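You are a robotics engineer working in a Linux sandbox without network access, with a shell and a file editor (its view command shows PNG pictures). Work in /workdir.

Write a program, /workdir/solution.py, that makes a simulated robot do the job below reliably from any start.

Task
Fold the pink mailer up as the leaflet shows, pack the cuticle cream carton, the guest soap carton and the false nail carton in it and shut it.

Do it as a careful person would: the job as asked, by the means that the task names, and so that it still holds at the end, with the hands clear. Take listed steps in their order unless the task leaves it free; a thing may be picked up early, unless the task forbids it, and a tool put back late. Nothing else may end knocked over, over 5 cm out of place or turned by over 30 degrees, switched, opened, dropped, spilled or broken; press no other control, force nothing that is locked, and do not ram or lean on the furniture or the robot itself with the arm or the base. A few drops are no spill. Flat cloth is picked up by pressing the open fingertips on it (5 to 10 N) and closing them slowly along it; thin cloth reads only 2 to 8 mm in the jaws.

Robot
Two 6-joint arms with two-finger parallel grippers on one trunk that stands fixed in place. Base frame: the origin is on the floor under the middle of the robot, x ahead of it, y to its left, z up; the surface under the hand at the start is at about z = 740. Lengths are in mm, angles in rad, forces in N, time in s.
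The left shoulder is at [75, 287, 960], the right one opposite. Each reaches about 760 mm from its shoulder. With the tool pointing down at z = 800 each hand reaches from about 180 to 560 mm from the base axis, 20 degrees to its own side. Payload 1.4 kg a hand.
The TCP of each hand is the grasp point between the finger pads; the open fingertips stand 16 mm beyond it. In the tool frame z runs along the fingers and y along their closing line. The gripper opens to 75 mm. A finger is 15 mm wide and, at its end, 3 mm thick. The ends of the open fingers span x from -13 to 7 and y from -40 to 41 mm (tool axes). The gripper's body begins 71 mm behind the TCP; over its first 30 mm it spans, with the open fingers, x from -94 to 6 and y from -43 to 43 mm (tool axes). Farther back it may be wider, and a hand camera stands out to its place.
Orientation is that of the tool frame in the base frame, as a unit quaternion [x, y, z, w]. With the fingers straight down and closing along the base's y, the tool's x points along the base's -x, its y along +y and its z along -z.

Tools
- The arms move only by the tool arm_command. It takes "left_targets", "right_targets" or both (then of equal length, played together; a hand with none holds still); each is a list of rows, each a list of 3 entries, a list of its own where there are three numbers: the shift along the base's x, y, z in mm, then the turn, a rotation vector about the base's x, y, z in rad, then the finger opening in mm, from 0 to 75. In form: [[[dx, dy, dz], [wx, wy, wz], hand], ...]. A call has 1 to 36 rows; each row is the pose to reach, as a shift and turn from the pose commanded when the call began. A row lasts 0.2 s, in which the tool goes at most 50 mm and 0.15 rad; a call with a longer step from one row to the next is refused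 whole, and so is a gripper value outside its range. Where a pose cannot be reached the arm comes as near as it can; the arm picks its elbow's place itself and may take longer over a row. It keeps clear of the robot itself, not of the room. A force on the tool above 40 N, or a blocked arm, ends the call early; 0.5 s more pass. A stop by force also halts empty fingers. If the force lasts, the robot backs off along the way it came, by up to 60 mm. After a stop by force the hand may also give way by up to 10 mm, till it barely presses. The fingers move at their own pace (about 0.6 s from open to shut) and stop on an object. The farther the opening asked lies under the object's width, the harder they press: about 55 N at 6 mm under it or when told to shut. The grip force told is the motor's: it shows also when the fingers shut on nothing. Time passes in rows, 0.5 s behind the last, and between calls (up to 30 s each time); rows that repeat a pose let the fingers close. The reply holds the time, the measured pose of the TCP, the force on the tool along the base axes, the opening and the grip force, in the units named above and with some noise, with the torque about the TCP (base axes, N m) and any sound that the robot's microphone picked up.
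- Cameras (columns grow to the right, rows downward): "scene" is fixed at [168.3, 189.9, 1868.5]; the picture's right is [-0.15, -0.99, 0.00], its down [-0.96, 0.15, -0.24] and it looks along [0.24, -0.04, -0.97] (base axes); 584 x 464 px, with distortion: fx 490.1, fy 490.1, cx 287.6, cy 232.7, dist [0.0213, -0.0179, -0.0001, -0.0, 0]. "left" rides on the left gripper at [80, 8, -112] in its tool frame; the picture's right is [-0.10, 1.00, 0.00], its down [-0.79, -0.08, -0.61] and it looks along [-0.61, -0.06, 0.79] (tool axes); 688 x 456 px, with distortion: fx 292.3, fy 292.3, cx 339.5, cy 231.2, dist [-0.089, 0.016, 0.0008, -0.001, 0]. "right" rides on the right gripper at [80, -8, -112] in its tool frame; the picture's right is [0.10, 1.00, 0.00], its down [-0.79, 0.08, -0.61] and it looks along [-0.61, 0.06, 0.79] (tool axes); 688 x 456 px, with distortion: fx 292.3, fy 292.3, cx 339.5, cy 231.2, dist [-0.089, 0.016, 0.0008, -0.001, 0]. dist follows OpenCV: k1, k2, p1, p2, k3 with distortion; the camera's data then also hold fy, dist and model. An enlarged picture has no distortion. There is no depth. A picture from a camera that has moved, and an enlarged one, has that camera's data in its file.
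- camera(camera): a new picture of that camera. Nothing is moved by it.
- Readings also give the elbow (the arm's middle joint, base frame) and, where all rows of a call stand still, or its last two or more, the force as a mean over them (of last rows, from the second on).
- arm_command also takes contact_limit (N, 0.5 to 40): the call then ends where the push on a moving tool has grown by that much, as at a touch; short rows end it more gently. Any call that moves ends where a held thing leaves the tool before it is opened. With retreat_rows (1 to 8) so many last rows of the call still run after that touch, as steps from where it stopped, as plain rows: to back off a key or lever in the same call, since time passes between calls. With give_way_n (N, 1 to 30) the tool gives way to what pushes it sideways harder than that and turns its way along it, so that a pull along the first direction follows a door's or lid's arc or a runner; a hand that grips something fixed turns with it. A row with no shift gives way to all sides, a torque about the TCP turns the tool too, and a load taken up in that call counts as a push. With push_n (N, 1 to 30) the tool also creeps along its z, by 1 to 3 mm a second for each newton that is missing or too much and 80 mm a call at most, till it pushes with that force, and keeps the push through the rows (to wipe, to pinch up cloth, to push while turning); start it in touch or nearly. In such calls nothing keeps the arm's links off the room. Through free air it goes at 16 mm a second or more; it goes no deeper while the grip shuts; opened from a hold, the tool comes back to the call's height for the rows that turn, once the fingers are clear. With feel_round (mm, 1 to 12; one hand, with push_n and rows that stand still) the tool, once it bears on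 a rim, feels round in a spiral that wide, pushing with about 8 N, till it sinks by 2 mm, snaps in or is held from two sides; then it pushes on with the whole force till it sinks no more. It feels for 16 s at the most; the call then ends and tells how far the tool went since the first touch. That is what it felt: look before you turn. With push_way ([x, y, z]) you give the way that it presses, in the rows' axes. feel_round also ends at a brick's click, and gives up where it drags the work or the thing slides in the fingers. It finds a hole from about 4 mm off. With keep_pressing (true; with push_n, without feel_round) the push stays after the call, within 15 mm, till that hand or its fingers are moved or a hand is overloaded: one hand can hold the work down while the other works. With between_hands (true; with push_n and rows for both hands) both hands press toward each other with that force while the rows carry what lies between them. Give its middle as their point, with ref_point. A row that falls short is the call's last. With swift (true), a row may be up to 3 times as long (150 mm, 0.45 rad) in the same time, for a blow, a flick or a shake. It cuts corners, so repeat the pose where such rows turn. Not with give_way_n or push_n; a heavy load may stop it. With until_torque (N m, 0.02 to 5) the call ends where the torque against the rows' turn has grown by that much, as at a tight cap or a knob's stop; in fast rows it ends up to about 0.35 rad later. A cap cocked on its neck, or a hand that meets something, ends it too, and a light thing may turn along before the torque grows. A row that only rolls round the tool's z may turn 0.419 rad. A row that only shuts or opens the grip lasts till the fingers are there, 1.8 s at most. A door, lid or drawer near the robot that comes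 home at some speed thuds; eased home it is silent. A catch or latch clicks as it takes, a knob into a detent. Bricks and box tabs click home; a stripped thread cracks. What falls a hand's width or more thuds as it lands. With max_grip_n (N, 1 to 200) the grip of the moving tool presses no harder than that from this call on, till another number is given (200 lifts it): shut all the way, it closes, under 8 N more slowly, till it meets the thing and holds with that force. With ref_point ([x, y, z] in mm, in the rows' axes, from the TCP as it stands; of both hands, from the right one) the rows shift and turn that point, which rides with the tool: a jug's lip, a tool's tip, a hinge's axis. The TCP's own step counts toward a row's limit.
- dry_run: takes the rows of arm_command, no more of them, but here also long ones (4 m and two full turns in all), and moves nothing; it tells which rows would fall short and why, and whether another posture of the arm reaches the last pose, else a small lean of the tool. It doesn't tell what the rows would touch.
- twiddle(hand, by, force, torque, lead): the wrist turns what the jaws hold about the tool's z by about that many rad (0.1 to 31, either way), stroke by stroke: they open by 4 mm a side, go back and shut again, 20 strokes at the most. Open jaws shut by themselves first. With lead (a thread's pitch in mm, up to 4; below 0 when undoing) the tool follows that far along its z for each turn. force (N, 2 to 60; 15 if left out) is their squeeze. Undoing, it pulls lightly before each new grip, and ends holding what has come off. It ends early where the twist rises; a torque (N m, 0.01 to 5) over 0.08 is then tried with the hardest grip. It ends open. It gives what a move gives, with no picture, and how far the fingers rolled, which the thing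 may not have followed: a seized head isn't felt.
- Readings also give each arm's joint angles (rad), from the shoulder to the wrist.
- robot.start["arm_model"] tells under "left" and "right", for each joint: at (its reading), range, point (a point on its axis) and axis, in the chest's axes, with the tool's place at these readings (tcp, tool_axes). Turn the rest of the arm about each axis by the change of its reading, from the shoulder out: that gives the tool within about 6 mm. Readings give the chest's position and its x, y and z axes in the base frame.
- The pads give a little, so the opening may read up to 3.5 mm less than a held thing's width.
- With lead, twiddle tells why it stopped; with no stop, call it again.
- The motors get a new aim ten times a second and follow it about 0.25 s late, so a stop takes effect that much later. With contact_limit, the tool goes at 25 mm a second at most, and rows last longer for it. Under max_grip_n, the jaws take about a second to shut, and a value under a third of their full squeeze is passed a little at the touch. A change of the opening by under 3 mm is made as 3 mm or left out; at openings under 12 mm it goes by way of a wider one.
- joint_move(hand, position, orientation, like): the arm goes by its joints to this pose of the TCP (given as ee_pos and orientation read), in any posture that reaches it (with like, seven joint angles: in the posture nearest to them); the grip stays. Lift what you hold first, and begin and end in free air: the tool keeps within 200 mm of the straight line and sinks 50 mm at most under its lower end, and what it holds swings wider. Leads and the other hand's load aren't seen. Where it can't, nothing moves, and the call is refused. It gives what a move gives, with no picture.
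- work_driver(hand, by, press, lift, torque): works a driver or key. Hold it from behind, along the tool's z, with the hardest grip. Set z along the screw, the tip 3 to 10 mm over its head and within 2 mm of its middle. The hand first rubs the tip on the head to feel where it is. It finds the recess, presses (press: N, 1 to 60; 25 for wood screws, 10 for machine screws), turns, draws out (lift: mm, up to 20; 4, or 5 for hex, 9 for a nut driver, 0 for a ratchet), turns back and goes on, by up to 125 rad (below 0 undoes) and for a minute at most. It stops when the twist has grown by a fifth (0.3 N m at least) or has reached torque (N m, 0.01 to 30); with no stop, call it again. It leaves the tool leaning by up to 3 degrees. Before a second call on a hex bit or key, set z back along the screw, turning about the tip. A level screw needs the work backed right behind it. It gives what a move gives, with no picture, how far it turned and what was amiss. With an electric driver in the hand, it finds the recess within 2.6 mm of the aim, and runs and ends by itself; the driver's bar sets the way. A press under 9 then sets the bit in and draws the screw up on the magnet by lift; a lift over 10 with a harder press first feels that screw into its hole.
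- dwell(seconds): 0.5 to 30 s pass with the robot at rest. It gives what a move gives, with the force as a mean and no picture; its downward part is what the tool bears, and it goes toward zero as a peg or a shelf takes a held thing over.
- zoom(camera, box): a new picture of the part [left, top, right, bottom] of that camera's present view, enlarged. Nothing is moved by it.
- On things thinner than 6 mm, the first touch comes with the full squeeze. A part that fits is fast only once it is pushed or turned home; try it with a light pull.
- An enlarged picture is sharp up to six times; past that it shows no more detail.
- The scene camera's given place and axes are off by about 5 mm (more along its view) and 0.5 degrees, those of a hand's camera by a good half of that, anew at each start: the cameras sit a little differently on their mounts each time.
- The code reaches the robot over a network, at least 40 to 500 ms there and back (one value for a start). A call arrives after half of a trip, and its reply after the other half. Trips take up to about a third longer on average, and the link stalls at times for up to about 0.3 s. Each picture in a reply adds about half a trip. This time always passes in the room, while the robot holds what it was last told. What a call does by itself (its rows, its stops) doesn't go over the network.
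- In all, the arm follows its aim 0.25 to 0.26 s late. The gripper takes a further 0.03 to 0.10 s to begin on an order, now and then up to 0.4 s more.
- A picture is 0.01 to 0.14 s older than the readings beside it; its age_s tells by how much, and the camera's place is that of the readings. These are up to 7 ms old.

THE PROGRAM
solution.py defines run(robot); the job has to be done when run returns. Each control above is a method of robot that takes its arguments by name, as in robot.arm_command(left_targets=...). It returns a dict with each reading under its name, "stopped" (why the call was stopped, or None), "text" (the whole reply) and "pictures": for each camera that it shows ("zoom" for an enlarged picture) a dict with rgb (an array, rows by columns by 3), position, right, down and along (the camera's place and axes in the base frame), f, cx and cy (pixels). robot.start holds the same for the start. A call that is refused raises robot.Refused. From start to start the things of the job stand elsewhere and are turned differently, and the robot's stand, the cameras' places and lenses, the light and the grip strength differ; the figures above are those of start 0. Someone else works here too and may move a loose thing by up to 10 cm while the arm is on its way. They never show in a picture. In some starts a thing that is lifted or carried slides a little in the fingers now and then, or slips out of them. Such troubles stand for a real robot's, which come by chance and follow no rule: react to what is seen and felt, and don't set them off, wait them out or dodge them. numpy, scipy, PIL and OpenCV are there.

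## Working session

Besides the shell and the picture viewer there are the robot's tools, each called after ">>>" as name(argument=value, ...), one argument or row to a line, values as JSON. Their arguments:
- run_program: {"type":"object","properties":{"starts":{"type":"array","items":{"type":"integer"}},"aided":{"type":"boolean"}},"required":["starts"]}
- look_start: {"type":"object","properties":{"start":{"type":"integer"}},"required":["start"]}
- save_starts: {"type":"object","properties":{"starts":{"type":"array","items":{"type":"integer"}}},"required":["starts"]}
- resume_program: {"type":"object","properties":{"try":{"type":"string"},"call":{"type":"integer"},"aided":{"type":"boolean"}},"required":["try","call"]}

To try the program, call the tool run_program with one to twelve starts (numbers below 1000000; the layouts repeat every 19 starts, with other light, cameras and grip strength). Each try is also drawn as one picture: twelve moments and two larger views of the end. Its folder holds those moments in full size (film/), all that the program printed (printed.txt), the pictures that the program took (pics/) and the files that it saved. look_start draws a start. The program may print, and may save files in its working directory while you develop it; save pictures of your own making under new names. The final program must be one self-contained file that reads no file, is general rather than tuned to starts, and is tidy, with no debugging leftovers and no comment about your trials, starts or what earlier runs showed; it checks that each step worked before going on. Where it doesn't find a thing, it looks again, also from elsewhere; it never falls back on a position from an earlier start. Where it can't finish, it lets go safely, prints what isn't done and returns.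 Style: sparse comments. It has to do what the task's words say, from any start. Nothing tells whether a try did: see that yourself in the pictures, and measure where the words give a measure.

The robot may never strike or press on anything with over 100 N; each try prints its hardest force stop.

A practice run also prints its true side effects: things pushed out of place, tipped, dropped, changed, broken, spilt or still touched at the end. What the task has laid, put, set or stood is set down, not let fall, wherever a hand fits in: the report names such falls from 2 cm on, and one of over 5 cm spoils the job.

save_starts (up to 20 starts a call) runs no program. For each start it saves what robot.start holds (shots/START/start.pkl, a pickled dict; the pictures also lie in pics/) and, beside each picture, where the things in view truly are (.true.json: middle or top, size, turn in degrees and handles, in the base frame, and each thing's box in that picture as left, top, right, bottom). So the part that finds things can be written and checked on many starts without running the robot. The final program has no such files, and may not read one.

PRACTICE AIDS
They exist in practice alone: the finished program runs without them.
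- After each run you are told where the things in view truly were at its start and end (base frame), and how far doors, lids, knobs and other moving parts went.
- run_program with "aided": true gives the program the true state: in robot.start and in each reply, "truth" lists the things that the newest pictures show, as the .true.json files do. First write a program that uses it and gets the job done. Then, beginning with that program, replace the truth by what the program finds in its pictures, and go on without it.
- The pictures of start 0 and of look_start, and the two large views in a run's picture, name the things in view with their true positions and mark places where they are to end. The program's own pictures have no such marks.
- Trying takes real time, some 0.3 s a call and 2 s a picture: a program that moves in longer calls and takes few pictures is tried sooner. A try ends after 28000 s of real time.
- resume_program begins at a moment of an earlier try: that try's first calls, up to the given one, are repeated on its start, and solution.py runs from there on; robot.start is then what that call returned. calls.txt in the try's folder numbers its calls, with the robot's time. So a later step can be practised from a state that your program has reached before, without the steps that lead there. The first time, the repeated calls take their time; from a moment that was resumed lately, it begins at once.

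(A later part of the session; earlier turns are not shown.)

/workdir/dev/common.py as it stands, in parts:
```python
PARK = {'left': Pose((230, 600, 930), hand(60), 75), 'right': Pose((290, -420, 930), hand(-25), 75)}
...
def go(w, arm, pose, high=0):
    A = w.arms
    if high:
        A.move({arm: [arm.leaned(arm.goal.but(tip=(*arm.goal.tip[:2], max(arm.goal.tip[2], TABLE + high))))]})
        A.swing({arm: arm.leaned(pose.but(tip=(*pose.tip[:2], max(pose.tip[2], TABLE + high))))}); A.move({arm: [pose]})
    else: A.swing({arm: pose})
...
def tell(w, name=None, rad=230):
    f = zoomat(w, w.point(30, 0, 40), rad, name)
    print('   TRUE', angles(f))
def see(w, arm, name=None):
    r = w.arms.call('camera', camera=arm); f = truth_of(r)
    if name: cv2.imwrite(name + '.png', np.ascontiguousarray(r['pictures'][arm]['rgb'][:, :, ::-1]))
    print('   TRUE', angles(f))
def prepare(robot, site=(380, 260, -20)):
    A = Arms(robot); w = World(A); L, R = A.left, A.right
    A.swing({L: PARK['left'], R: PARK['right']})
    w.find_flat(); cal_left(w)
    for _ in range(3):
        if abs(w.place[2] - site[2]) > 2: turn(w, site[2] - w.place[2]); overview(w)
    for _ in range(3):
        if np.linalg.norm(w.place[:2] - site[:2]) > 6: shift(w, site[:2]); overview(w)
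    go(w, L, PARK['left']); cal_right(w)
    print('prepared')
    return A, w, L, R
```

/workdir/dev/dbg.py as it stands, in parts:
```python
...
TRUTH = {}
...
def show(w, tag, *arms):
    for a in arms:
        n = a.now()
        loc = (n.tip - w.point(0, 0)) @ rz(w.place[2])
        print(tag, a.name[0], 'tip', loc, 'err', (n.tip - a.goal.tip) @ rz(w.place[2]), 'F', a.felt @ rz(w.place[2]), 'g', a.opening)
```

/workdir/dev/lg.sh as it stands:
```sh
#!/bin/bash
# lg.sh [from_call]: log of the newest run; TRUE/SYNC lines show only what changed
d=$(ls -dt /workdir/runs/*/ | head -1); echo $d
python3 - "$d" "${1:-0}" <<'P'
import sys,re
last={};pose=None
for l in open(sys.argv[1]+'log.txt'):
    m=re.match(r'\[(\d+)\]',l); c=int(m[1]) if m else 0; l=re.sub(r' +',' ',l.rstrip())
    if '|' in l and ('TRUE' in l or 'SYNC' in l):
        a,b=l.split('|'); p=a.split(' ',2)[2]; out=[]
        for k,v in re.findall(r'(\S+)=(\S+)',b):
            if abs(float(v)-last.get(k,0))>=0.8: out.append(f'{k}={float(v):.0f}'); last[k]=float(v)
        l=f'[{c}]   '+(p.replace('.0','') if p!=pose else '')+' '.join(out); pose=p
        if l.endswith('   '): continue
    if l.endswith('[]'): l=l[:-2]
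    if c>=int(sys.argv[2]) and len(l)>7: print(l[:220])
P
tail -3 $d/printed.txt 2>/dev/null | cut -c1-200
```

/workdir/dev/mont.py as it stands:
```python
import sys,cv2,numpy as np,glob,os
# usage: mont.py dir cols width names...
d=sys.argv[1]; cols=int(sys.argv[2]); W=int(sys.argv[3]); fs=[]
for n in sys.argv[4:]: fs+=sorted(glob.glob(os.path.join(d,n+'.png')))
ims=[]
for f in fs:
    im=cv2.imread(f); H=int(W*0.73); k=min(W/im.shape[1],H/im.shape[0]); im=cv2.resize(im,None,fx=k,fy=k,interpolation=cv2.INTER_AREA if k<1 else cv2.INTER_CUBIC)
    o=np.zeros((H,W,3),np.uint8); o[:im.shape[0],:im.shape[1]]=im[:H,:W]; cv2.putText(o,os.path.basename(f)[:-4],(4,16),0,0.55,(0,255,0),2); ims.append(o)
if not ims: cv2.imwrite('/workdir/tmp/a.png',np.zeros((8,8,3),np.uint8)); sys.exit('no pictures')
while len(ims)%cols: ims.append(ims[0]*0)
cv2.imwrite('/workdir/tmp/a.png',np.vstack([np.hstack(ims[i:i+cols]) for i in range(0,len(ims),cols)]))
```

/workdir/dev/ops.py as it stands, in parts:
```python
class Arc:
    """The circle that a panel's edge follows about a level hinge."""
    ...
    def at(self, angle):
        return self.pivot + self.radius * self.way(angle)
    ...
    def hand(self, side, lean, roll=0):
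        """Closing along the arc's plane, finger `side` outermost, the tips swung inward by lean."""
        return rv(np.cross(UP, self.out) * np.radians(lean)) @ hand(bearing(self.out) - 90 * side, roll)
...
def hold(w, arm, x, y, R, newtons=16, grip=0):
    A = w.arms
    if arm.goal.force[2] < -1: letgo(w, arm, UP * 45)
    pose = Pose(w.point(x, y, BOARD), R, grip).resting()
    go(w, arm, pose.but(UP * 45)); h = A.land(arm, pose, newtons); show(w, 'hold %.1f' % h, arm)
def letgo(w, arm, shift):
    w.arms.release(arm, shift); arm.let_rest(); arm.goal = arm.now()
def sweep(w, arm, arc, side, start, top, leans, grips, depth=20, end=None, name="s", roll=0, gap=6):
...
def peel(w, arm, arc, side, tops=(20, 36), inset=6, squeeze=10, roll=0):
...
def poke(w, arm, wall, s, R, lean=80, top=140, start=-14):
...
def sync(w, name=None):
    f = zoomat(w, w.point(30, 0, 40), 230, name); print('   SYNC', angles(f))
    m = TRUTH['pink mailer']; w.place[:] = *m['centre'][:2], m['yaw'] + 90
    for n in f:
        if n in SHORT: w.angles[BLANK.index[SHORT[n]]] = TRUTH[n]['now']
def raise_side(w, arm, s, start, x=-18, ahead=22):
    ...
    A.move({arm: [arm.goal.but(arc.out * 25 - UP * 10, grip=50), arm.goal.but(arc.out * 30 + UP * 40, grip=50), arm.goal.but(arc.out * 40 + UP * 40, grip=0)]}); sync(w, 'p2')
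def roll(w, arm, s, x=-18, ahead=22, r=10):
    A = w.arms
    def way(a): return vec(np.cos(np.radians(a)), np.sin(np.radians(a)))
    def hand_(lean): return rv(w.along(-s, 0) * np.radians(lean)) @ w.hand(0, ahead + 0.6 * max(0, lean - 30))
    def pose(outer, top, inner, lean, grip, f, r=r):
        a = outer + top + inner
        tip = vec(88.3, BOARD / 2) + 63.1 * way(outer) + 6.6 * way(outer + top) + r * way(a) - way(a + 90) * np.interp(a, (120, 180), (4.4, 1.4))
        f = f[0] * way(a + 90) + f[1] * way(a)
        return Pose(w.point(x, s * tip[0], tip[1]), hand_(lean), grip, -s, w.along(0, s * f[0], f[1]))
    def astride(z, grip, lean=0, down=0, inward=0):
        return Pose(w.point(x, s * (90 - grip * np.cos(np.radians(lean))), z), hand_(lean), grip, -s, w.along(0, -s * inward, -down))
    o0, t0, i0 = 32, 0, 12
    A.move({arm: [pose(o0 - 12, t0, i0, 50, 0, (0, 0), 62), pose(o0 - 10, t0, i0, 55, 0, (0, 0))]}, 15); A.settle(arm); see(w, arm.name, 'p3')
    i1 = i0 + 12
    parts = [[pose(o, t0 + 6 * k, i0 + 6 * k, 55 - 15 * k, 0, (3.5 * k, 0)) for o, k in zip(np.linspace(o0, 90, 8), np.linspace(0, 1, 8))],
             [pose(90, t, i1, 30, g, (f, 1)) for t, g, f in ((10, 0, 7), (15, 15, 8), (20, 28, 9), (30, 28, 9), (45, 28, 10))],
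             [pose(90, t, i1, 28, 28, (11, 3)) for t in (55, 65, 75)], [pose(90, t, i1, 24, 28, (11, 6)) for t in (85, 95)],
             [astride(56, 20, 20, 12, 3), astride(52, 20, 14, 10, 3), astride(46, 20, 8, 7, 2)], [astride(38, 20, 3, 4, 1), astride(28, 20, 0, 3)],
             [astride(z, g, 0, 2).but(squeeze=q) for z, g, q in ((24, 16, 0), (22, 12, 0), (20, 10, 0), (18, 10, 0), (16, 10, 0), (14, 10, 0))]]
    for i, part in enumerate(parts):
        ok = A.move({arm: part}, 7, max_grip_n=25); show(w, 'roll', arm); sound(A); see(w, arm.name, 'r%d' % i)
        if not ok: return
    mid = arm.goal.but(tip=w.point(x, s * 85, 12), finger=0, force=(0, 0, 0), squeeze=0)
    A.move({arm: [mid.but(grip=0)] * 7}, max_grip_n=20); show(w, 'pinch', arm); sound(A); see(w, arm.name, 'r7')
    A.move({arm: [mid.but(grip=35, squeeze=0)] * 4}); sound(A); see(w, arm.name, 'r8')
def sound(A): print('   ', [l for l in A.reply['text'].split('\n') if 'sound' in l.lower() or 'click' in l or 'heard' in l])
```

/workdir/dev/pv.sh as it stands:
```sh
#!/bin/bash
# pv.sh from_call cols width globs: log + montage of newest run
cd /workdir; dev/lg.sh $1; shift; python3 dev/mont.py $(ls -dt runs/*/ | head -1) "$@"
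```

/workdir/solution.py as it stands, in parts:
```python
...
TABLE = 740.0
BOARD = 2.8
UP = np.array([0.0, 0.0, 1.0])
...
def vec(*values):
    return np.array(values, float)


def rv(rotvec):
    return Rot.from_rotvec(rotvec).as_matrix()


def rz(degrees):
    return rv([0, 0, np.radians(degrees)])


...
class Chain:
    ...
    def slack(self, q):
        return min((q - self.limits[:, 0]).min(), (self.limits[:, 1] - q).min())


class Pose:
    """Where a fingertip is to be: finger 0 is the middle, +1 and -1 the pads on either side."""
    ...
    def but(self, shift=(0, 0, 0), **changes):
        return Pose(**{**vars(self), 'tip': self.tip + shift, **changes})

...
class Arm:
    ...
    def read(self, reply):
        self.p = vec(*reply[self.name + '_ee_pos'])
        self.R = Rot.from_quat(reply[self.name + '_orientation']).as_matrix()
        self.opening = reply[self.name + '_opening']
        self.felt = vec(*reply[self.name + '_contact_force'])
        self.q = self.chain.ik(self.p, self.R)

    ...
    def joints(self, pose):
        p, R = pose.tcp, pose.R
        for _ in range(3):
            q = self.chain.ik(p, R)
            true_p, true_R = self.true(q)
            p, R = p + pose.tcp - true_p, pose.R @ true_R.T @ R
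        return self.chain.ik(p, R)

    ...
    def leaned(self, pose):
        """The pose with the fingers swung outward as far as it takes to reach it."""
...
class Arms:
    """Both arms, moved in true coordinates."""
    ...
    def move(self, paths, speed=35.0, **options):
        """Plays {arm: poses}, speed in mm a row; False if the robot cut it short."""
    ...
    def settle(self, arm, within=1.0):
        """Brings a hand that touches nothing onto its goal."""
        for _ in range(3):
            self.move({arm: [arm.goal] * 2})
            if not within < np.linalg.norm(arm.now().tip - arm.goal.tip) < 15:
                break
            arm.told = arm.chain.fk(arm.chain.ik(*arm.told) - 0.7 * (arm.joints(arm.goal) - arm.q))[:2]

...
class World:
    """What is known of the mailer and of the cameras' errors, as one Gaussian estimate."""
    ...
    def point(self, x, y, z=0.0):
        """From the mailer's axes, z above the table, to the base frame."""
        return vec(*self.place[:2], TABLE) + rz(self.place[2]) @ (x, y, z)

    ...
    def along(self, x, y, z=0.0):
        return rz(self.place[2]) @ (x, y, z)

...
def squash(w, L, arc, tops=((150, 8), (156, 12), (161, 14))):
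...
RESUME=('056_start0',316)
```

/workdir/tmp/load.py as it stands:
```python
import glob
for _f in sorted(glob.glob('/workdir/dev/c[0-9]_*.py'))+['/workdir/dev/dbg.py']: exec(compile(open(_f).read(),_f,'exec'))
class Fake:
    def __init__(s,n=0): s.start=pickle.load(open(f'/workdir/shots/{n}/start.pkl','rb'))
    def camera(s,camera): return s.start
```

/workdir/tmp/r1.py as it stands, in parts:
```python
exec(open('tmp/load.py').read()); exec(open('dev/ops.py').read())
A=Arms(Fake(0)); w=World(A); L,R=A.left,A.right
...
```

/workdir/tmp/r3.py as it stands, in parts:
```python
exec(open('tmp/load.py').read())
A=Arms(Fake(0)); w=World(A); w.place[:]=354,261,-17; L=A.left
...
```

View /workdir/tmp/a.png

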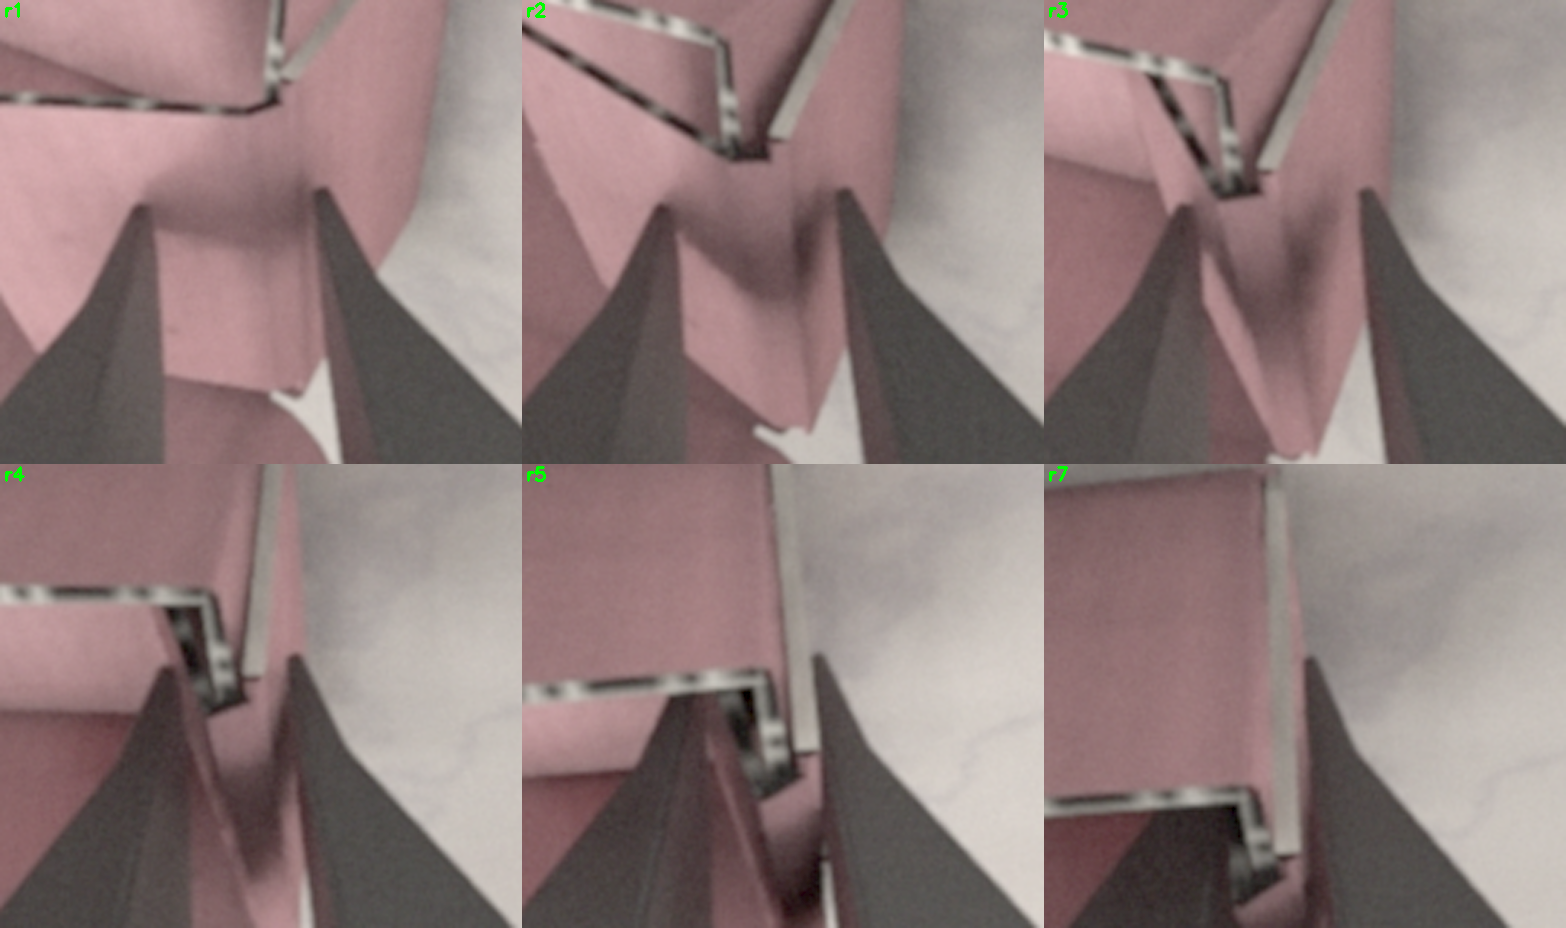

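```bash
cd /workdir
cat > dev/harness.py <<'E'
import pickle as _pk, os as _os, builtins as _b
class Counted:
    def __init__(s, robot, start, count):
        s._r, s.Refused, s.start, s.count = robot, robot.Refused, start, count
    def __getattr__(s, name):
        def call(**kw):
            r = getattr(s._r, name)(**kw); s.count += 1
            return r
        return call
_log = open('log.txt', 'w'); _rp = [None]
def print(*a, **k):
    _b.print(f'[{_rp[0].count}]' if _rp[0] else '', *a, file=_log, flush=True)
def _save(w, name):
    arms = {a.name: {k: vars(v) if k == 'goal' else v for k, v in vars(a).items() if k not in ('chain', 'error')} for a in (w.arms.left, w.arms.right)}
    _pk.dump(dict(count=_rp[0].count, start=dict(_rp[0].start), x=w.x, C=w.C, arms=arms, truth=TRUTH, memo=getattr(w, 'memo', {})), open(name + '.ck', 'wb'))
def _load(ck, robot):
    _rp[0] = Counted(robot, ck['start'], ck['count'])
    w = World(Arms(_rp[0])); w.x[:] = ck['x']; w.C = ck['C']; TRUTH.update(ck['truth']); w.memo = ck['memo']
    for a in (w.arms.left, w.arms.right):
        vars(a).update(ck['arms'][a.name]); a.goal = Pose(**a.goal)
    return w
def run(robot):
    stages = list(STAGES)
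    if RESUME:
        w = _load(_pk.load(open(f'/workdir/runs/{RESUME[0]}/{RESUME[1]}.ck', 'rb')), robot)
        stages = stages[[f.__name__ for f in stages].index(RESUME[1]):]
    else:
        _rp[0] = Counted(robot, robot.start, 0); w = World(Arms(_rp[0])); w.memo = {}
    for f in stages:
        _save(w, f.__name__); print('==', f.__name__)
        if f.__name__ == STOP: return
        f(w, w.arms, w.arms.left, w.arms.right)
    _save(w, 'end')
E
cat > dev/mk.sh <<'E'
#!/bin/bash
# mk.sh exp [run stage [stop]]
cd /workdir; cat dev/c[0-9]_*.py dev/dbg.py dev/common.py dev/ops.py dev/$1.py dev/harness.py > solution.py
if [ -n "$2" ] && [ "$2" != - ]; then r=$(basename $(ls -d runs/$2* | head -1)); [ -e runs/$r/$3.ck ] || cp runs/$r/end.ck runs/$r/$3.ck
 echo "RESUME=('$r','$3')" >> solution.py; python3 -c "import pickle;print('$r',pickle.load(open('runs/$r/$3.ck','rb'))['count'])"; else echo "RESUME=()" >> solution.py; fi
echo "STOP='$4'" >> solution.py
python3 -m py_compile solution.py
E
python3 - <<'E'
s=open('dev/common.py').read()
s=s.replace("""def prepare(robot, site=(380, 260, -20)):
    A = Arms(robot); w = World(A); L, R = A.left, A.right
""","""def prepare(w, A, L, R, site=(345, 260, -15)):
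""").replace("""    print('prepared')
    return A, w, L, R
""","")
open('dev/common.py','w').write(s)
s=open('dev/ops.py').read()
i=s.index('def roll(');j=s.index('def sound')
s=s[:i]+'''def roll(w, arm, s, x=-18, ahead=22, r=11, gap=21):
    A = w.arms
    def way(a): return vec(np.cos(np.radians(a)), np.sin(np.radians(a)))
    def hand_(lean): return rv(w.along(-s, 0) * np.radians(lean)) @ w.hand(0, ahead + 0.6 * max(0, lean - 30))
    def pose(outer, top, inner, lean, f, r=r):
        a = outer + top + inner
        tip = vec(88.3, BOARD / 2) + 63.1 * way(outer) + 6.6 * way(outer + top) + r * way(a) - way(a + 90) * 4.4
        f = f * way(a + 90)
        return Pose(w.point(x, s * tip[0], tip[1]), hand_(lean), gap, -s, w.along(0, s * f[0], f[1]))
    def astride(z, lean=0, down=0, inward=0, grip=gap):
        return Pose(w.point(x, s * 89.7, z), hand_(lean), grip, s, w.along(0, -s * inward, -down))
    o0, t0, i0 = 32, 0, 12
    A.move({arm: [pose(o0 - 12, t0, i0, 50, 0, 66), pose(o0 - 8, t0, i0, 55, 0)]}, 15); A.settle(arm); see(w, arm.name, 'p3')
    parts = [[pose(o, t0 + 6 * k, i0 + 6 * k, 55 - 3 * k, 3.5 * k) for o, k in zip(np.linspace(o0, 90, 8), np.linspace(0, 1, 8))],
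             [astride(61, 52, 2, 8), astride(59, 48, 4, 11), astride(58, 44, 6, 11)],
             [astride(56, 36, 9, 9), astride(54, 30, 11, 7)], [astride(51, 25, 13, 6), astride(49, 21, 13, 6)],
             [astride(47, 14, 11, 5), astride(43, 8, 8, 4)], [astride(36, 3, 5, 3), astride(26, 0, 4, 2)],
             [astride(z, 0, 2, 1, g) for z, g in ((22, 17), (20, 13), (18, 13), (16, 13), (14, 13))]]
    for i, part in enumerate(parts):
        ok = A.move({arm: part}, 7, max_grip_n=30); show(w, 'roll', arm); sound(A); see(w, arm.name, 'r%d' % i)
        if not ok: return
    mid = arm.goal.but(tip=w.point(x, s * 85, 12), finger=0, force=(0, 0, 0), squeeze=0)
    A.move({arm: [mid.but(grip=0)] * 7}, max_grip_n=15); show(w, 'pinch', arm); sound(A); see(w, arm.name, 'r7')
    A.move({arm: [mid.but(grip=30, squeeze=0)] * 4}); sound(A); see(w, arm.name, 'r8')
'''+s[j:]
s=s.replace("def sound(A): print('   ', [l for l in A.reply['text'].split('\\n') if 'sound' in l.lower() or 'click' in l or 'heard' in l])","""def sound(A):
    for l in A.reply['text'].split('\\n'):
        if 'sound' in l.lower() or 'click' in l or 'heard' in l: print('SOUND', l)""")
s+='''def squash(w, L, arc, tops):
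    A = w.arms
    def pose(a, n):
        tip = arc.at(a) - 11 * arc.way(a) - arc.way(a + 90) * BOARD / 2
        return Pose(tip, arc.hand(1, 20, 0), 28, 1, arc.way(a + 90) * n)
    for a, n in tops:
        ok = A.move({L: [pose(a, n)]}, 4); show(w, 'p', L); see(w, 'left')
        if not ok: break
    A.move({L: [pose(b, 5 * max(0, b - 85) / 75) for b in np.linspace(a, 80, 12)]}, 12)
    letgo(w, L, UP * 50 + w.along(-8, 0))
def squash_back(w, L, start, tops, y=15):
    A = w.arms; arc = Arc(w, (51.5, y), (1, 0), 52, 300); R = w.hand(90, -10)
    def pose(a, n):
        tip = arc.at(a) - arc.way(a + 90) * 4
        if a < 122:
            tip = arc.at(122) - arc.way(212) * 4; z = tip[2] - TABLE
            x = max(51.5 + (z + h) / np.tan(np.radians(a)) + half for h, half in ((0, 4), (89, 54), (160, 48)))
            tip = w.point(x, y, z)
        return Pose(tip, R, 0, 0, arc.way(a + 90) * n)
    p0 = pose(start - 4, 0)
    go(w, L, L.leaned(p0.but(w.along(-20, 170, 100)))); go(w, L, L.leaned(p0.but(w.along(0, 170, 0)))); A.move({L: [L.leaned(p0)]})
    A.move({L: [L.leaned(pose(a, np.interp(a, (start, 122), (0, 3)))) for a in np.linspace(start, 122, 10)]}, 12); show(w, 'up', L); see(w, 'left', 'c2')
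    for a, n in tops:
        ok = A.move({L: [pose(a, n)]}, 4); show(w, 'p', L); see(w, 'left')
        if not ok: break
    tell(w, 'c3')
    A.move({L: [L.leaned(pose(b, 4 * max(0, b - 85) / 75)) for b in np.linspace(a, 78, 16)]}, 12)
    A.move({L: [L.leaned(L.goal.but(w.along(10, 0, 50))), L.leaned(L.goal.but(w.along(10, 180, 50))), L.leaned(L.goal.but(w.along(-40, 180, 80)))]})
'''
open('dev/ops.py','w').write(s)
E
cat > dev/e27.py <<'E'
def peel_front(w, A, L, R):
    go(w, R, R.leaned(Pose(w.point(60, -200, 120), w.hand(80, 30), 0)))
    peel(w, L, Arc(w, (-51.5, -45), (-1, 0), 62.1, 350), 1)
def beta(w, A, L, R):
    hold(w, R, 97, -55, w.hand(100, 42, 0), 24)
    sweep(w, L, Arc(w, (51.5, -45), (-1, 0), 162, 380), 1, 6, 88, ((0, 60), (3, 10)), ((20, 50), (75, 14)), 11, 22, 'a')
    go(w, L, L.leaned(Pose(w.point(-60, 150, 180), w.hand(60), 75)))
    letgo(w, R, UP * 70)
    arc = Arc(w, (51.5, -60), (-1, 0), 55, 0)
    A.move({R: [Pose(arc.at(a), w.hand(90, 40), 0) for a in (70, 45, 30, 15, 8)]}, 12); letgo(w, R, UP * 40); sync(w)
def back1(w, A, L, R):
    hold(w, R, 0, -185, w.hand(90, 40, 0), 24, 75); sync(w)
    go(w, L, L.leaned(Pose(w.point(0, 60, 150), w.hand(60), 75)))
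    sweep(w, L, Arc(w, (51.5, 100), (1, 0), 149, 280), -1, true('back'), 142, ((30, 90, 170), (0, 5, 5)), ((40, 80), (75, 30)), 20, None, 'b', gap=13)
    sync(w)
def back2(w, A, L, R):
    squash_back(w, L, true('back'), ((140, 8), (150, 14), (157, 18), (162, 20), (166, 20), (169, 20))); sync(w, 'c4')
def front(w, A, L, R):
    go(w, L, L.leaned(Pose(w.point(-60, 150, 150), w.hand(0), 75)))
    go(w, L, L.leaned(Pose(w.point(-80, 0, 150), w.hand(0), 75)))
    sweep(w, L, Arc(w, (-51.5, -55), (-1, 0), 62.1, 300), 1, true('front'), 142, ((20, 90, 170), (3, 12, 20)), ((30, 70), (75, 28)), 11, False, 'd')
    sync(w); squash(w, L, Arc(w, (-51.5, -55), (-1, 0), 62.1, 300), ((150, 8), (156, 12), (161, 14), (165, 14), (168, 14))); sync(w, 'e')
def ears_left(w, A, L, R):
    go(w, L, L.leaned(Pose(w.point(-40, 220, 170), w.hand(90), 0)))
    letgo(w, R, UP * 100); A.move({R: [R.goal.but(grip=0)] * 3}); sync(w)
    hold(w, R, 0, -50, w.hand(90, 40, 0), 24); sync(w)
    poke(w, L, 'front', 1, w.hand(90, -27), true('front') - 3, 145, true('fearR') - 16)
    poke(w, L, 'back', 1, w.hand(90, -27), true('back') - 3, 145, true('bearR') - 16)
    A.move({L: [L.goal.but(w.along(0, 40, 60))]}); sync(w)
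def raise_left(w, A, L, R):
    peel(w, L, Arc(w, (-20, 153), (0, 1), 65.4, 200), 1, (22, 31), 4, 7, 22); sync(w, 'z')
    raise_side(w, L, 1, 7)
def roll_left(w, A, L, R):
    roll(w, L, 1)
STAGES = prepare, peel_front, beta, back1, back2, front, ears_left, raise_left, roll_left
E
cat > tmp/chk.py <<'E'
# offline reach check: chk.py eN [site] [first stage]
import sys
exec(open('tmp/load.py').read())
for _f in ('dev/common.py','dev/ops.py',f'dev/{sys.argv[1]}.py'): exec(compile(open(_f).read(),_f,'exec'))
def _move(self, paths, speed=35, **o):
    for arm, path in paths.items():
        for p in path:
            q=arm.joints(p); s=arm.chain.slack(q)
            if s<0.03 or q[2]+ (2.98-arm.chain.limits[2][1])>2.76: print('  !!',arm.name,((p.tip-W.point(0,0))@rz(W.place[2])).round(),'slack %.2f'%s,'q3 %.2f'%(q[2]+2.98-arm.chain.limits[2][1]),np.degrees(q).round())
        arm.goal=path[-1]; arm.q=arm.joints(arm.goal); arm.felt=UP*10
    return True
Arms.land=lambda s,a,p,n:(_move(s,{a:[p.but(force=-UP*n)]}),0)[1]; Arms.move=_move; Arms.settle=lambda *a,**k:None
A=Arms(Fake(0)); W=World(A); W.place[:]=eval(sys.argv[2]); A.left.goal=PARK['left']; A.right.goal=PARK['right']; W.memo={}
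sound=sync=show=see=tell=lambda *a,**k:None
Arms.reply={"text":""}
names=[f.__name__ for f in STAGES]
for f in STAGES[names.index(sys.argv[3]) if len(sys.argv)>3 else 1:]:
    print('==',f.__name__)
    true=lambda n:{'back':{'back1':34,'back2':68}.get(f.__name__,88),'front':18 if f.__name__=='front' else 88,'fearR':-41,'bearR':-41}.get(n,0)
    f(W,A,A.left,A.right)
E
python3 tmp/chk.py e27 '(347,266,-16)' | grep -v land; dev/mk.sh e27
```

```text
== peel_front
== beta
== back1
== back2
== front
  !! left [-62. -55.  51.] slack 0.20 q3 2.78 [ -4. -19.  72. -73.  -4.  79.]
  !! left [-62. -55.  51.] slack 0.20 q3 2.78 [ -4. -19.  72. -73.  -4.  79.]
== ears_left
== raise_left
== roll_left
```

```bash
cd /workdir && sed -i 's/return Pose(tip, arc.hand(1, 20, 0), 28, 1, arc.way(a + 90) \* n)/return Pose(tip, arc.hand(1, np.interp(a, (80, 140), (10, 20)), 0), 28, 1, arc.way(a + 90) * n)/' dev/ops.py && dev/mk.sh e27
```

```text
(no output)
```

>>> run_program(
  starts=[0],
  aided=true,
)

```text
start 0: the program crashed; ended at 430 s after 278 calls; force stops 0; side effects: gift right side is still touched; picture: runs/059_start0/film.png
truly, at the start (base frame, mm): pink mailer middle [381.0, 204.0, 741.0], turned -89.0 degrees; cuticle cream carton middle [433.0, -132.0, 753.0], turned 134.0 degrees; pink mailer top [385.0, 204.0, 743.0], turned -89.0 degrees; guest soap carton middle [389.0, -173.0, 752.0], turned 134.0 degrees; false nail carton middle [344.0, -216.0, 752.0], turned 134.0 degrees; gift tray middle [389.0, -173.0, 746.0], turned 134.0 degrees; pink mailer right front ear middle [301.0, 95.0, 741.0], turned to -0.0 degrees (shut 90.0, open 0.0); pink mailer right inner wall middle [384.0, 15.0, 741.0], turned to -0.0 degrees (shut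 90.0, open 0.0); pink mailer front wall middle [299.0, 202.0, 741.0], turned to 0.0 degrees (shut 90.0, open 0.0); pink mailer right outer wall middle [383.0, 84.0, 741.0], turned to -0.0 degrees (shut 90.0, open 0.0); pink mailer right wall top middle [383.0, 49.0, 741.0], turned to -0.0 degrees (shut 90.0, open 0.0); pink mailer right back ear middle [464.0, 97.0, 741.0], turned to 0.0 degrees (shut 90.0, open 0.0); pink mailer left front ear middle [298.0, 310.0, 741.0], turned to -0.0 degrees (shut 90.0, open 0.0); pink mailer back wall middle [464.0, 205.0, 741.0], turned to -0.0 degrees (shut 90.0, open 0.0); pink mailer left outer wall middle [379.0, 324.0, 741.0], turned to -0.0 degrees (shut 90.0, open 0.0); pink mailer left wall top middle [379.0, 358.0, 741.0], turned to -0.0 degrees (shut 90.0, open 0.0)
truly, at the end (base frame, mm): pink mailer middle [367.0, 315.0, 742.0], turned -102.0 degrees; cuticle cream carton middle [433.0, -132.0, 753.0], turned 134.0 degrees; pink mailer top [371.0, 314.0, 743.0], turned -102.0 degrees; guest soap carton middle [389.0, -173.0, 752.0], turned 134.0 degrees; false nail carton middle [344.0, -216.0, 752.0], turned 134.0 degrees; pink mailer right outer wall middle [343.0, 197.0, 741.0], turned to -0.0 degrees (shut 90.0, open 0.0); pink mailer left wall top middle [398.0, 467.0, 742.0], turned to 0.1 degrees (shut 90.0, open 0.0); pink mailer left outer wall middle [391.0, 433.0, 742.0], turned to -0.0 degrees (shut 90.0, open 0.0); pink mailer right wall top middle [336.0, 163.0, 742.0], turned to 0.9 degrees (shut 90.0, open 0.0); pink mailer left inner wall middle [405.0, 500.0, 742.0], turned to 0.1 degrees (shut 90.0, open 0.0); pink mailer left front ear middle [356.0, 408.0, 772.0], turned to 79.2 degrees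 (shut 90.0, open 0.0); pink mailer right back ear middle [412.0, 202.0, 772.0], turned to -42.6 degrees (shut 90.0, open 0.0); pink mailer right front ear middle [281.0, 228.0, 771.0], turned to -40.5 degrees (shut 90.0, open 0.0); pink mailer right inner wall middle [329.0, 130.0, 743.0], turned to 0.8 degrees (shut 90.0, open 0.0); pink mailer left back ear middle [453.0, 401.0, 772.0], turned to -42.3 degrees (shut 90.0, open 0.0); pink mailer right lid wing middle [396.0, 207.0, 854.0], turned to -0.3 degrees (shut 90.0, open 0.0)
truly, parts that move: pink mailer right front ear turns from 90 (shut) to 0 (open) degrees: -0 at the start, -78.7 to 0.1 on the way, -40.5 at the end; pink mailer right inner wall turns from 90 (shut) to 0 (open) degrees: -0 at the start, -0 to 0.8 on the way, 0.8 at the end; pink mailer front wall turns from 90 (shut) to 0 (open) degrees: 0 at the start, 0 to 163.4 on the way, 90.1 at the end; pink mailer right outer wall turns from 90 (shut) to 0 (open) degrees: -0 at the start, -0 to 2.2 on the way, -0 at the end; pink mailer right wall top turns from 90 (shut) to 0 (open) degrees: -0 at the start, -0.3 to 0.9 on the way, 0.9 at the end; pink mailer right back ear turns from 90 (shut) to 0 (open) degrees: 0 at the start, -78.8 to 0.1 on the way, -42.6 at the end; pink mailer left front ear turns from 90 (shut) to 0 (open) degrees: -0 at the start, -78.7 to 150.9 on the way, 79.2 at the end; pink mailer back wall turns from 90 (shut) to 0 (open) degrees: -0 at the start, -0.2 to 163.2 on the way, 90.7 at the end
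Traceback (most recent call last):
  File "solution.py", line 963, in run
    f(w, w.arms, w.arms.left, w.arms.right)
    ~^^^^^^^^^^^^^^^^^^^^^^^^^^^^^^^^^^^^^^
  File "solution.py", line 924, in ears_left
    poke(w, L, 'back', 1, w.hand(90, -27), true('back') - 3, 145, true('bearR') - 16)
    ~~~~^^^^^^^^^^^^^^^^^^^^^^^^^^^^^^^^^^^^^^^^^^^^^^^^^^^^^^^^^^^^^^^^^^^^^^^^^^^^^
  File "solution.py", line 819, in poke
    go(w, arm, p0.but(out + UP * 50)); A.move({arm: [p0.but(out), p0]}, 15); A.settle(arm)
    ~~^^^^^^^^^^^^^^^^^^^^^^^^^^^^^^^
  File "solution.py", line 722, in go
    else: A.swing({arm: pose})
          ~~~~~~~^^^^^^^^^^^^^
  File "solution.py", line 281, in swing
    return self.move(paths, 45)
           ~~~~~~~~~^^^^^^^^^^^
  File "solution.py", line 256, in move
    raise Failed(f'the {arm.name} hand cannot reach {pose.tip.round()}')
<run_path>.Failed: the left hand cannot reach [481. 423. 799.]
```

```bash
cd /workdir && dev/pv.sh 150 4 400 'p3' 'r?'
```

```text
/workdir/runs/059_start0/
[152] hold -1.6 r tip [ 93.9 -53.5 0.6] err [-2.5 -3.6 -4.6] F [-0.9 -1.8 22.5] g 0.0
[159]   [350, 259, 742] yaw -15 tilt 0 front=14
[160] swept l tip [-50.9 -44.9 111. ] err [7.5 0.1 2.9] F [ 0.3 0.6 -1.6] g 41.0
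[161]   [358, 257, 770] yaw -15 tilt 33 back=32 front=34
[162] swept l tip [ 52.6 -45.6 155.3] err [ 7.8 -0.6 3.1] F [-4.8 0.7 1.5] g 15.6
[163]   [391, 248, 792] yaw -15 tilt 80 back=80 front=29
[168]   [358, 257, 770] yaw -15 tilt 33 back=33 front=19
[173]   [349, 259, 741] yaw -15 tilt 0 
[173] == back1
[185] hold -2.2 r tip [ -1.6 -183.3 0.6] err [-2.7 -4.4 -3.8] F [-0.5 2.2 17.7] g 74.9
[186]   [351, 263, 742] yaw -15 tilt 0 
[194]   back=34
[195] swept l tip [ 55.5 99.7 129.1] err [-2.9 -0.3 -1.1] F [ 5. 1.5 -0.4] g 31.2
[196]   [350, 263, 742] yaw -15 tilt 0 back=84 wingL=3 lid=6
[197] swept l tip [-53. 98.7 79.8] err [-3.7 -1.3 -2.1] F [4. 0.6 1.3] g 31.2
[198]   bearL=-2 wingL=6 lid=10 bearR=-2
[202]   back=69 wingL=1 lid=1
[203] == back2
[207] up l tip [20. 14.1 44.1] err [-7.4 -0.9 -3.5] F [ 4.6 1. -1.3] g 0.0
[208]   back=128
[209] p l tip [ 9.4 15. 37.3] err [-4.8 0. -0.6] F [6. 0.6 9.6] g 0.0
[210]   [350, 263, 741] yaw -15 tilt 0 back=140 bearL=-7 bearR=-7
[211] p l tip [ 3.8 14.2 32.4] err [-4.6 -0.8 1.5] F [ 8.1 2.1 25.5] g 0.0
[212]   back=146 bearL=-19 bearR=-19
[213] p l tip [-0.3 14.2 26.1] err [-5.5 -0.8 0.7] F [ 8.7 0.3 26.7] g 0.0
[214]   back=150 bearL=-31 bearR=-31
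[215] p l tip [-2.1 13.8 22. ] err [-5.3 -1.2 0.8] F [ 4.8 2.2 31. ] g 0.0
[216]   back=155 bearL=-48 bearR=-48
[217] p l tip [-3.9 14.7 17.3] err [-5.9 -0.3 -0.6] F [ 6.5 0.2 27.8] g 0.0
[218]   back=163 bearL=-76 bearR=-76
[219] p l tip [-4.4 13.5 14.8] err [-5.6 -1.5 -0.4] F [ 4.7 0.4 27.7] g 0.0
[220]   bearL=-79 bearR=-79
[224]   [350, 263, 742] yaw -15 tilt 0 bearL=-42 bearR=-42
[224] == front
[233]   back=91 front=16 wingR=1
[234] swept l tip [-56.3 -54.1 53.9] err [5.2 0.9 2.4] F [-4.6 0.2 1.2] g 31.5
[235]   [360, 260, 742] yaw -17 tilt 0 front=79
[236] swept l tip [ -6.6 -54.6 36.2] err [5.5 0.4 2.3] F [-1.7 -0.2 7.9] g 28.5
[237]   front=137 fearL=-2 fearR=-2
[239]   fearL=-3 fearR=-3
[240] p l tip [-10.4 -56. 30.1] err [-2.4 -1. 1.9] F [-10.7 3.6 26.8] g 28.5
[241]   [360, 260, 741] yaw -17 tilt 0 front=145 fearL=-15 fearR=-15
[242] p l tip [ -9.6 -55.8 24.4] err [-4.2 -0.8 1. ] F [-11.5 5.5 29.4] g 28.5
[243]   [361, 260, 741] yaw -17 tilt 0 front=151 fearL=-28 fearR=-28
[244] p l tip [ -7.6 -55.8 20.6] err [-3.9 -0.8 1.3] F [-9.6 5.3 27.8] g 28.5
[245]   front=156 fearL=-48 fearR=-48
[246] p l tip [ -3.8 -55.5 16.9] err [-1.3 -0.5 0.9] F [-5.9 2.6 23. ] g 28.5
[247]   front=162 fearL=-73 fearR=-73
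[248] p l tip [ -3.6 -55.3 14.9] err [-1.8 -0.3 1.5] F [-8.8 3.4 28.3] g 28.5
[249]   front=163 fearL=-79 fearR=-79
[252]   [361, 260, 742] yaw -17 tilt 0 front=95 fearL=-40 fearR=-40
[252] == ears_left
[267] hold -0.8 r tip [ -2.6 -50.2 1.4] err [-2.3 -3.7 -4.4] F [-0.4 -2.4 23.5] g 0.0
[268]   [367, 315, 742] yaw -12 tilt 0 innerR=1 topR=1
[273] fearL l tip [-22.2 114.6 11.8] err [ 3.9 -1.2 1.6] F [-5. -2.8 3. ] g 0.0
[274]   fearL=54
[275] fearL l tip [-30.4 52.6 12.4] err [-7.7 -4.7 2.3] F [ 1.8 2.7 -1.9] g 0.0
[276]   front=90 fearL=151
[278]   fearL=79
  File "solution.py", line 256, in move
    raise Failed(f'the {arm.name} hand cannot reach {pose.tip.round()}')
<run_path>.Failed: the left hand cannot reach [481. 423. 799.]no pictures
```

```bash
cd /workdir
python3 - <<'E'
s=open('dev/e27.py').read()
s=s.replace("""    letgo(w, R, UP * 100); A.move({R: [R.goal.but(grip=0)] * 3}); sync(w)
    hold(w, R, 0, -50, w.hand(90, 40, 0), 24); sync(w)""","""    letgo(w, R, UP * 30); A.move({R: [R.goal.but(grip=0)] * 3}); sync(w)
    go(w, R, Pose(w.point(-13, -185, 50), w.hand(90, 40)))
    hold(w, R, -13, -50, w.hand(90, 38, 0), 24); sync(w)""")
s=s.replace("poke(w, L, 'back', 1, w.hand(90, -27)","poke(w, L, 'back', 1, w.hand(90, -27, -8)")
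open('dev/e27.py','w').write(s)
E
python3 tmp/chk.py e27 '(361,260,-17)' ears_left | grep -v land; dev/mk.sh e27 059 ears_left
```

```text
== ears_left
== raise_left
== roll_left
059_start0 252
```

>>> resume_program(
  try="059_start0",
  call=252,
  aided=true,
)

```text
start 0: the program ran to its end; ended at 539 s after 101 calls; force stops 1, the hardest at 45 N; side effects: gift is still touched; gift left side is still touched; gift left inner is still touched; picture: runs/060_start0/film.png
truly, at the start (base frame, mm): pink mailer middle [381.0, 204.0, 741.0], turned -89.0 degrees; cuticle cream carton middle [433.0, -132.0, 753.0], turned 134.0 degrees; pink mailer top [385.0, 204.0, 743.0], turned -89.0 degrees; guest soap carton middle [389.0, -173.0, 752.0], turned 134.0 degrees; false nail carton middle [344.0, -216.0, 752.0], turned 134.0 degrees; gift tray middle [389.0, -173.0, 746.0], turned 134.0 degrees; pink mailer right front ear middle [301.0, 95.0, 741.0], turned to -0.0 degrees (shut 90.0, open 0.0); pink mailer right inner wall middle [384.0, 15.0, 741.0], turned to -0.0 degrees (shut 90.0, open 0.0); pink mailer front wall middle [299.0, 202.0, 741.0], turned to 0.0 degrees (shut 90.0, open 0.0); pink mailer right outer wall middle [383.0, 84.0, 741.0], turned to -0.0 degrees (shut 90.0, open 0.0); pink mailer right wall top middle [383.0, 49.0, 741.0], turned to -0.0 degrees (shut 90.0, open 0.0); pink mailer right back ear middle [464.0, 97.0, 741.0], turned to 0.0 degrees (shut 90.0, open 0.0); pink mailer left front ear middle [298.0, 310.0, 741.0], turned to -0.0 degrees (shut 90.0, open 0.0); pink mailer back wall middle [464.0, 205.0, 741.0], turned to -0.0 degrees (shut 90.0, open 0.0); pink mailer left outer wall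 middle [379.0, 324.0, 741.0], turned to -0.0 degrees (shut 90.0, open 0.0); pink mailer left wall top middle [379.0, 358.0, 741.0], turned to -0.0 degrees (shut 90.0, open 0.0)
truly, at the end (base frame, mm): pink mailer middle [352.0, 264.0, 742.0], turned -100.0 degrees; cuticle cream carton middle [433.0, -132.0, 753.0], turned 134.0 degrees; pink mailer top [356.0, 263.0, 743.0], turned -100.0 degrees; guest soap carton middle [389.0, -173.0, 752.0], turned 134.0 degrees; false nail carton middle [344.0, -216.0, 752.0], turned 134.0 degrees; pink mailer left wall top middle [366.0, 339.0, 804.0], turned to 88.3 degrees (shut 90.0, open 0.0); pink mailer left inner wall middle [360.0, 307.0, 796.0], turned to 7.6 degrees (shut 90.0, open 0.0); pink mailer left outer wall middle [367.0, 347.0, 773.0], turned to 97.8 degrees (shut 90.0, open 0.0); pink mailer left front ear middle [316.0, 336.0, 773.0], turned to 155.8 degrees (shut 90.0, open 0.0); pink mailer right outer wall middle [331.0, 146.0, 742.0], turned to 0.0 degrees (shut 90.0, open 0.0); pink mailer right front ear middle [264.0, 176.0, 769.0], turned to -41.0 degrees (shut 90.0, open 0.0); pink mailer front wall middle [296.0, 274.0, 772.0], turned to 79.7 degrees (shut 90.0, open 0.0); pink mailer left back ear middle [410.0, 319.0, 773.0], turned to 155.9 degrees (shut 90.0, open 0.0); pink mailer right back ear middle [405.0, 151.0, 769.0], turned to -41.7 degrees (shut 90.0, open 0.0); pink mailer right wall top middle [325.0, 111.0, 742.0], turned to -0.2 degrees (shut 90.0, open 0.0); pink mailer back wall middle [408.0, 254.0, 773.0], turned to 79.7 degrees (shut 90.0, open 0.0)
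truly, parts that move: pink mailer right front ear turns from 90 (shut) to 0 (open) degrees: -0 at the start, -78.7 to 0.1 on the way, -41 at the end; pink mailer right inner wall turns from 90 (shut) to 0 (open) degrees: -0 at the start, -0 to 0.3 on the way, 0.2 at the end; pink mailer front wall turns from 90 (shut) to 0 (open) degrees: 0 at the start, 0 to 163.4 on the way, 79.7 at the end; pink mailer right outer wall turns from 90 (shut) to 0 (open) degrees: -0 at the start, -0 to 2.2 on the way, 0 at the end; pink mailer right wall top turns from 90 (shut) to 0 (open) degrees: -0 at the start, -0.3 to -0 on the way, -0.2 at the end; pink mailer right back ear turns from 90 (shut) to 0 (open) degrees: 0 at the start, -78.8 to 0.1 on the way, -41.7 at the end; pink mailer left front ear turns from 90 (shut) to 0 (open) degrees: -0 at the start, -78.7 to 155.8 on the way, 155.8 at the end; pink mailer back wall turns from 90 (shut) to 0 (open) degrees: -0 at the start, -0.2 to 163.2 on the way, 79.7 at the end
```

```bash
cd /workdir && dev/pv.sh 150 4 400 'p3' 'r?'
```

```text
/workdir/runs/060_start0/
[252] == ears_left
[257]   [361, 260, 742] yaw -17 tilt 0 back=91 fearL=-40 wingL=1 bearR=-43 fearR=-40 wingR=1
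[272] hold -1.0 r tip [-13.8 -49.4 1.7] err [-2.3 -3.6 -3.8] F [-1.2 -1.4 21. ] g 0.0
[273]   [362, 263, 741] yaw -17 tilt 0 front=95
[279] fearL l tip [-20.7 115.5 12.5] err [ 5.5 -0.4 2.3] F [-3.4 -1.1 1.8] g 0.0
[280]   front=93 bearL=-42 fearL=53
[281] fearL l tip [-26.7 52.6 11.4] err [-4. -4.7 1.4] F [ 1.2 3.8 -2.5] g 0.0
[282]   front=91 fearL=149
[284]   front=90 fearL=78
[290] bearL l tip [ 8.6 106.7 9.8] err [-18.3 -9.1 -2.1] F [ 2.8 3.1 -2.8] g 0.0
[291]   [351, 264, 741] yaw -10 tilt 0 back=84 bearL=55
[292] bearL l tip [ 9.6 47.9 14.1] err [-13.8 -9.5 2.1] F [-2. 1.9 -0.6] g 0.0
[293]   back=81 bearL=150 wingL=-2
[295]   [352, 264, 741] yaw -10 tilt 0 bearL=80
[297] == raise_left
[305] land 2.817751021817344
[305] landed l tip [-24.1 148.2 6. ] err [-2.4 1.3 -1.9] F [ 2.1 -1.6 10.4] g 74.5
[306] shut l tip [-24.3 151.2 4.6] err [-2.6 4.3 -3.2] F [2.5 2.9 8.7] g 69.5
[307] peeled l tip [-23.2 149. 3.7] err [-1.5 2.1 -5. ] F [-3.6 0.5 24.8] g 66.5
[308]   innerL=13 topL=11
[310] shut l tip [-23.8 152.8 3.8] err [-2.1 5.9 -4. ] F [-1. 0.5 18.8] g 66.9
[311] peeled l tip [-23.3 149.6 4. ] err [-1.6 2.7 -5. ] F [-0.9 4.9 10.7] g 63.1
[312]   innerL=22
[315]   innerL=6
[327] land 1.8447477560869174
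[332] in l tip [-16.2 211.3 5.7] err [ 1.8 -2.8 -1. ] F [ 1. 5.4 -1.7] g 50.9
[333]   innerL=8 outerL=1 topL=1
[334] raised l tip [-15.4 83.7 125.9] err [ 2.6 -1.7 0.1] F [ 2.9 2.7 -0.3] g 29.6
[335]   front=85 fearL=88 innerL=14 outerL=82 topL=8
[338]   innerL=7 topL=1 lid=-1
[338] == roll_left
[343]   fearL=78 outerL=35
[344] roll l tip [-21.2 84. 82.9] err [-3.2 -3.2 0. ] F [-2.6 6. -0.2] g 19.4
[345]   front=83 bearL=97 fearL=99 innerL=13 outerL=91 topL=10
[346] roll l tip [-20.4 80.5 62.4] err [-2.4 -9.2 4.4] F [-1.7 14. 8.3] g 22.4
[347]   [352, 264, 742] yaw -10 tilt 0 front=80 bearL=148 fearL=148 innerL=16 outerL=97 topL=38
[348] roll l tip [-19.5 82.3 55.5] err [-1.5 -7.4 1.5] F [ 0.1 9.6 10.8] g 20.9
[349]   [352, 264, 741] yaw -10 tilt 0 topL=76
[350] roll l tip [-21.1 80.2 54.5] err [-3.1 -9.5 5.5] F [-3.4 11.4 26.7] g 20.5
[351]   [352, 264, 742] yaw -10 tilt 0 bearL=150 fearL=149 topL=78
[352] CUT stopped in row 4 (left hand): the force on the tool passed its limit at 45 N (the readings are from after the stop); the commanded pose is now the measured one 
[352] roll l tip [-19.4 81.1 56.4] err [-1.2 -1. -1.1] F [-4.6 3.5 17.6] g 20.1
[353]   back=80 bearL=156 fearL=156 innerL=8 topL=88 bearR=-42
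```

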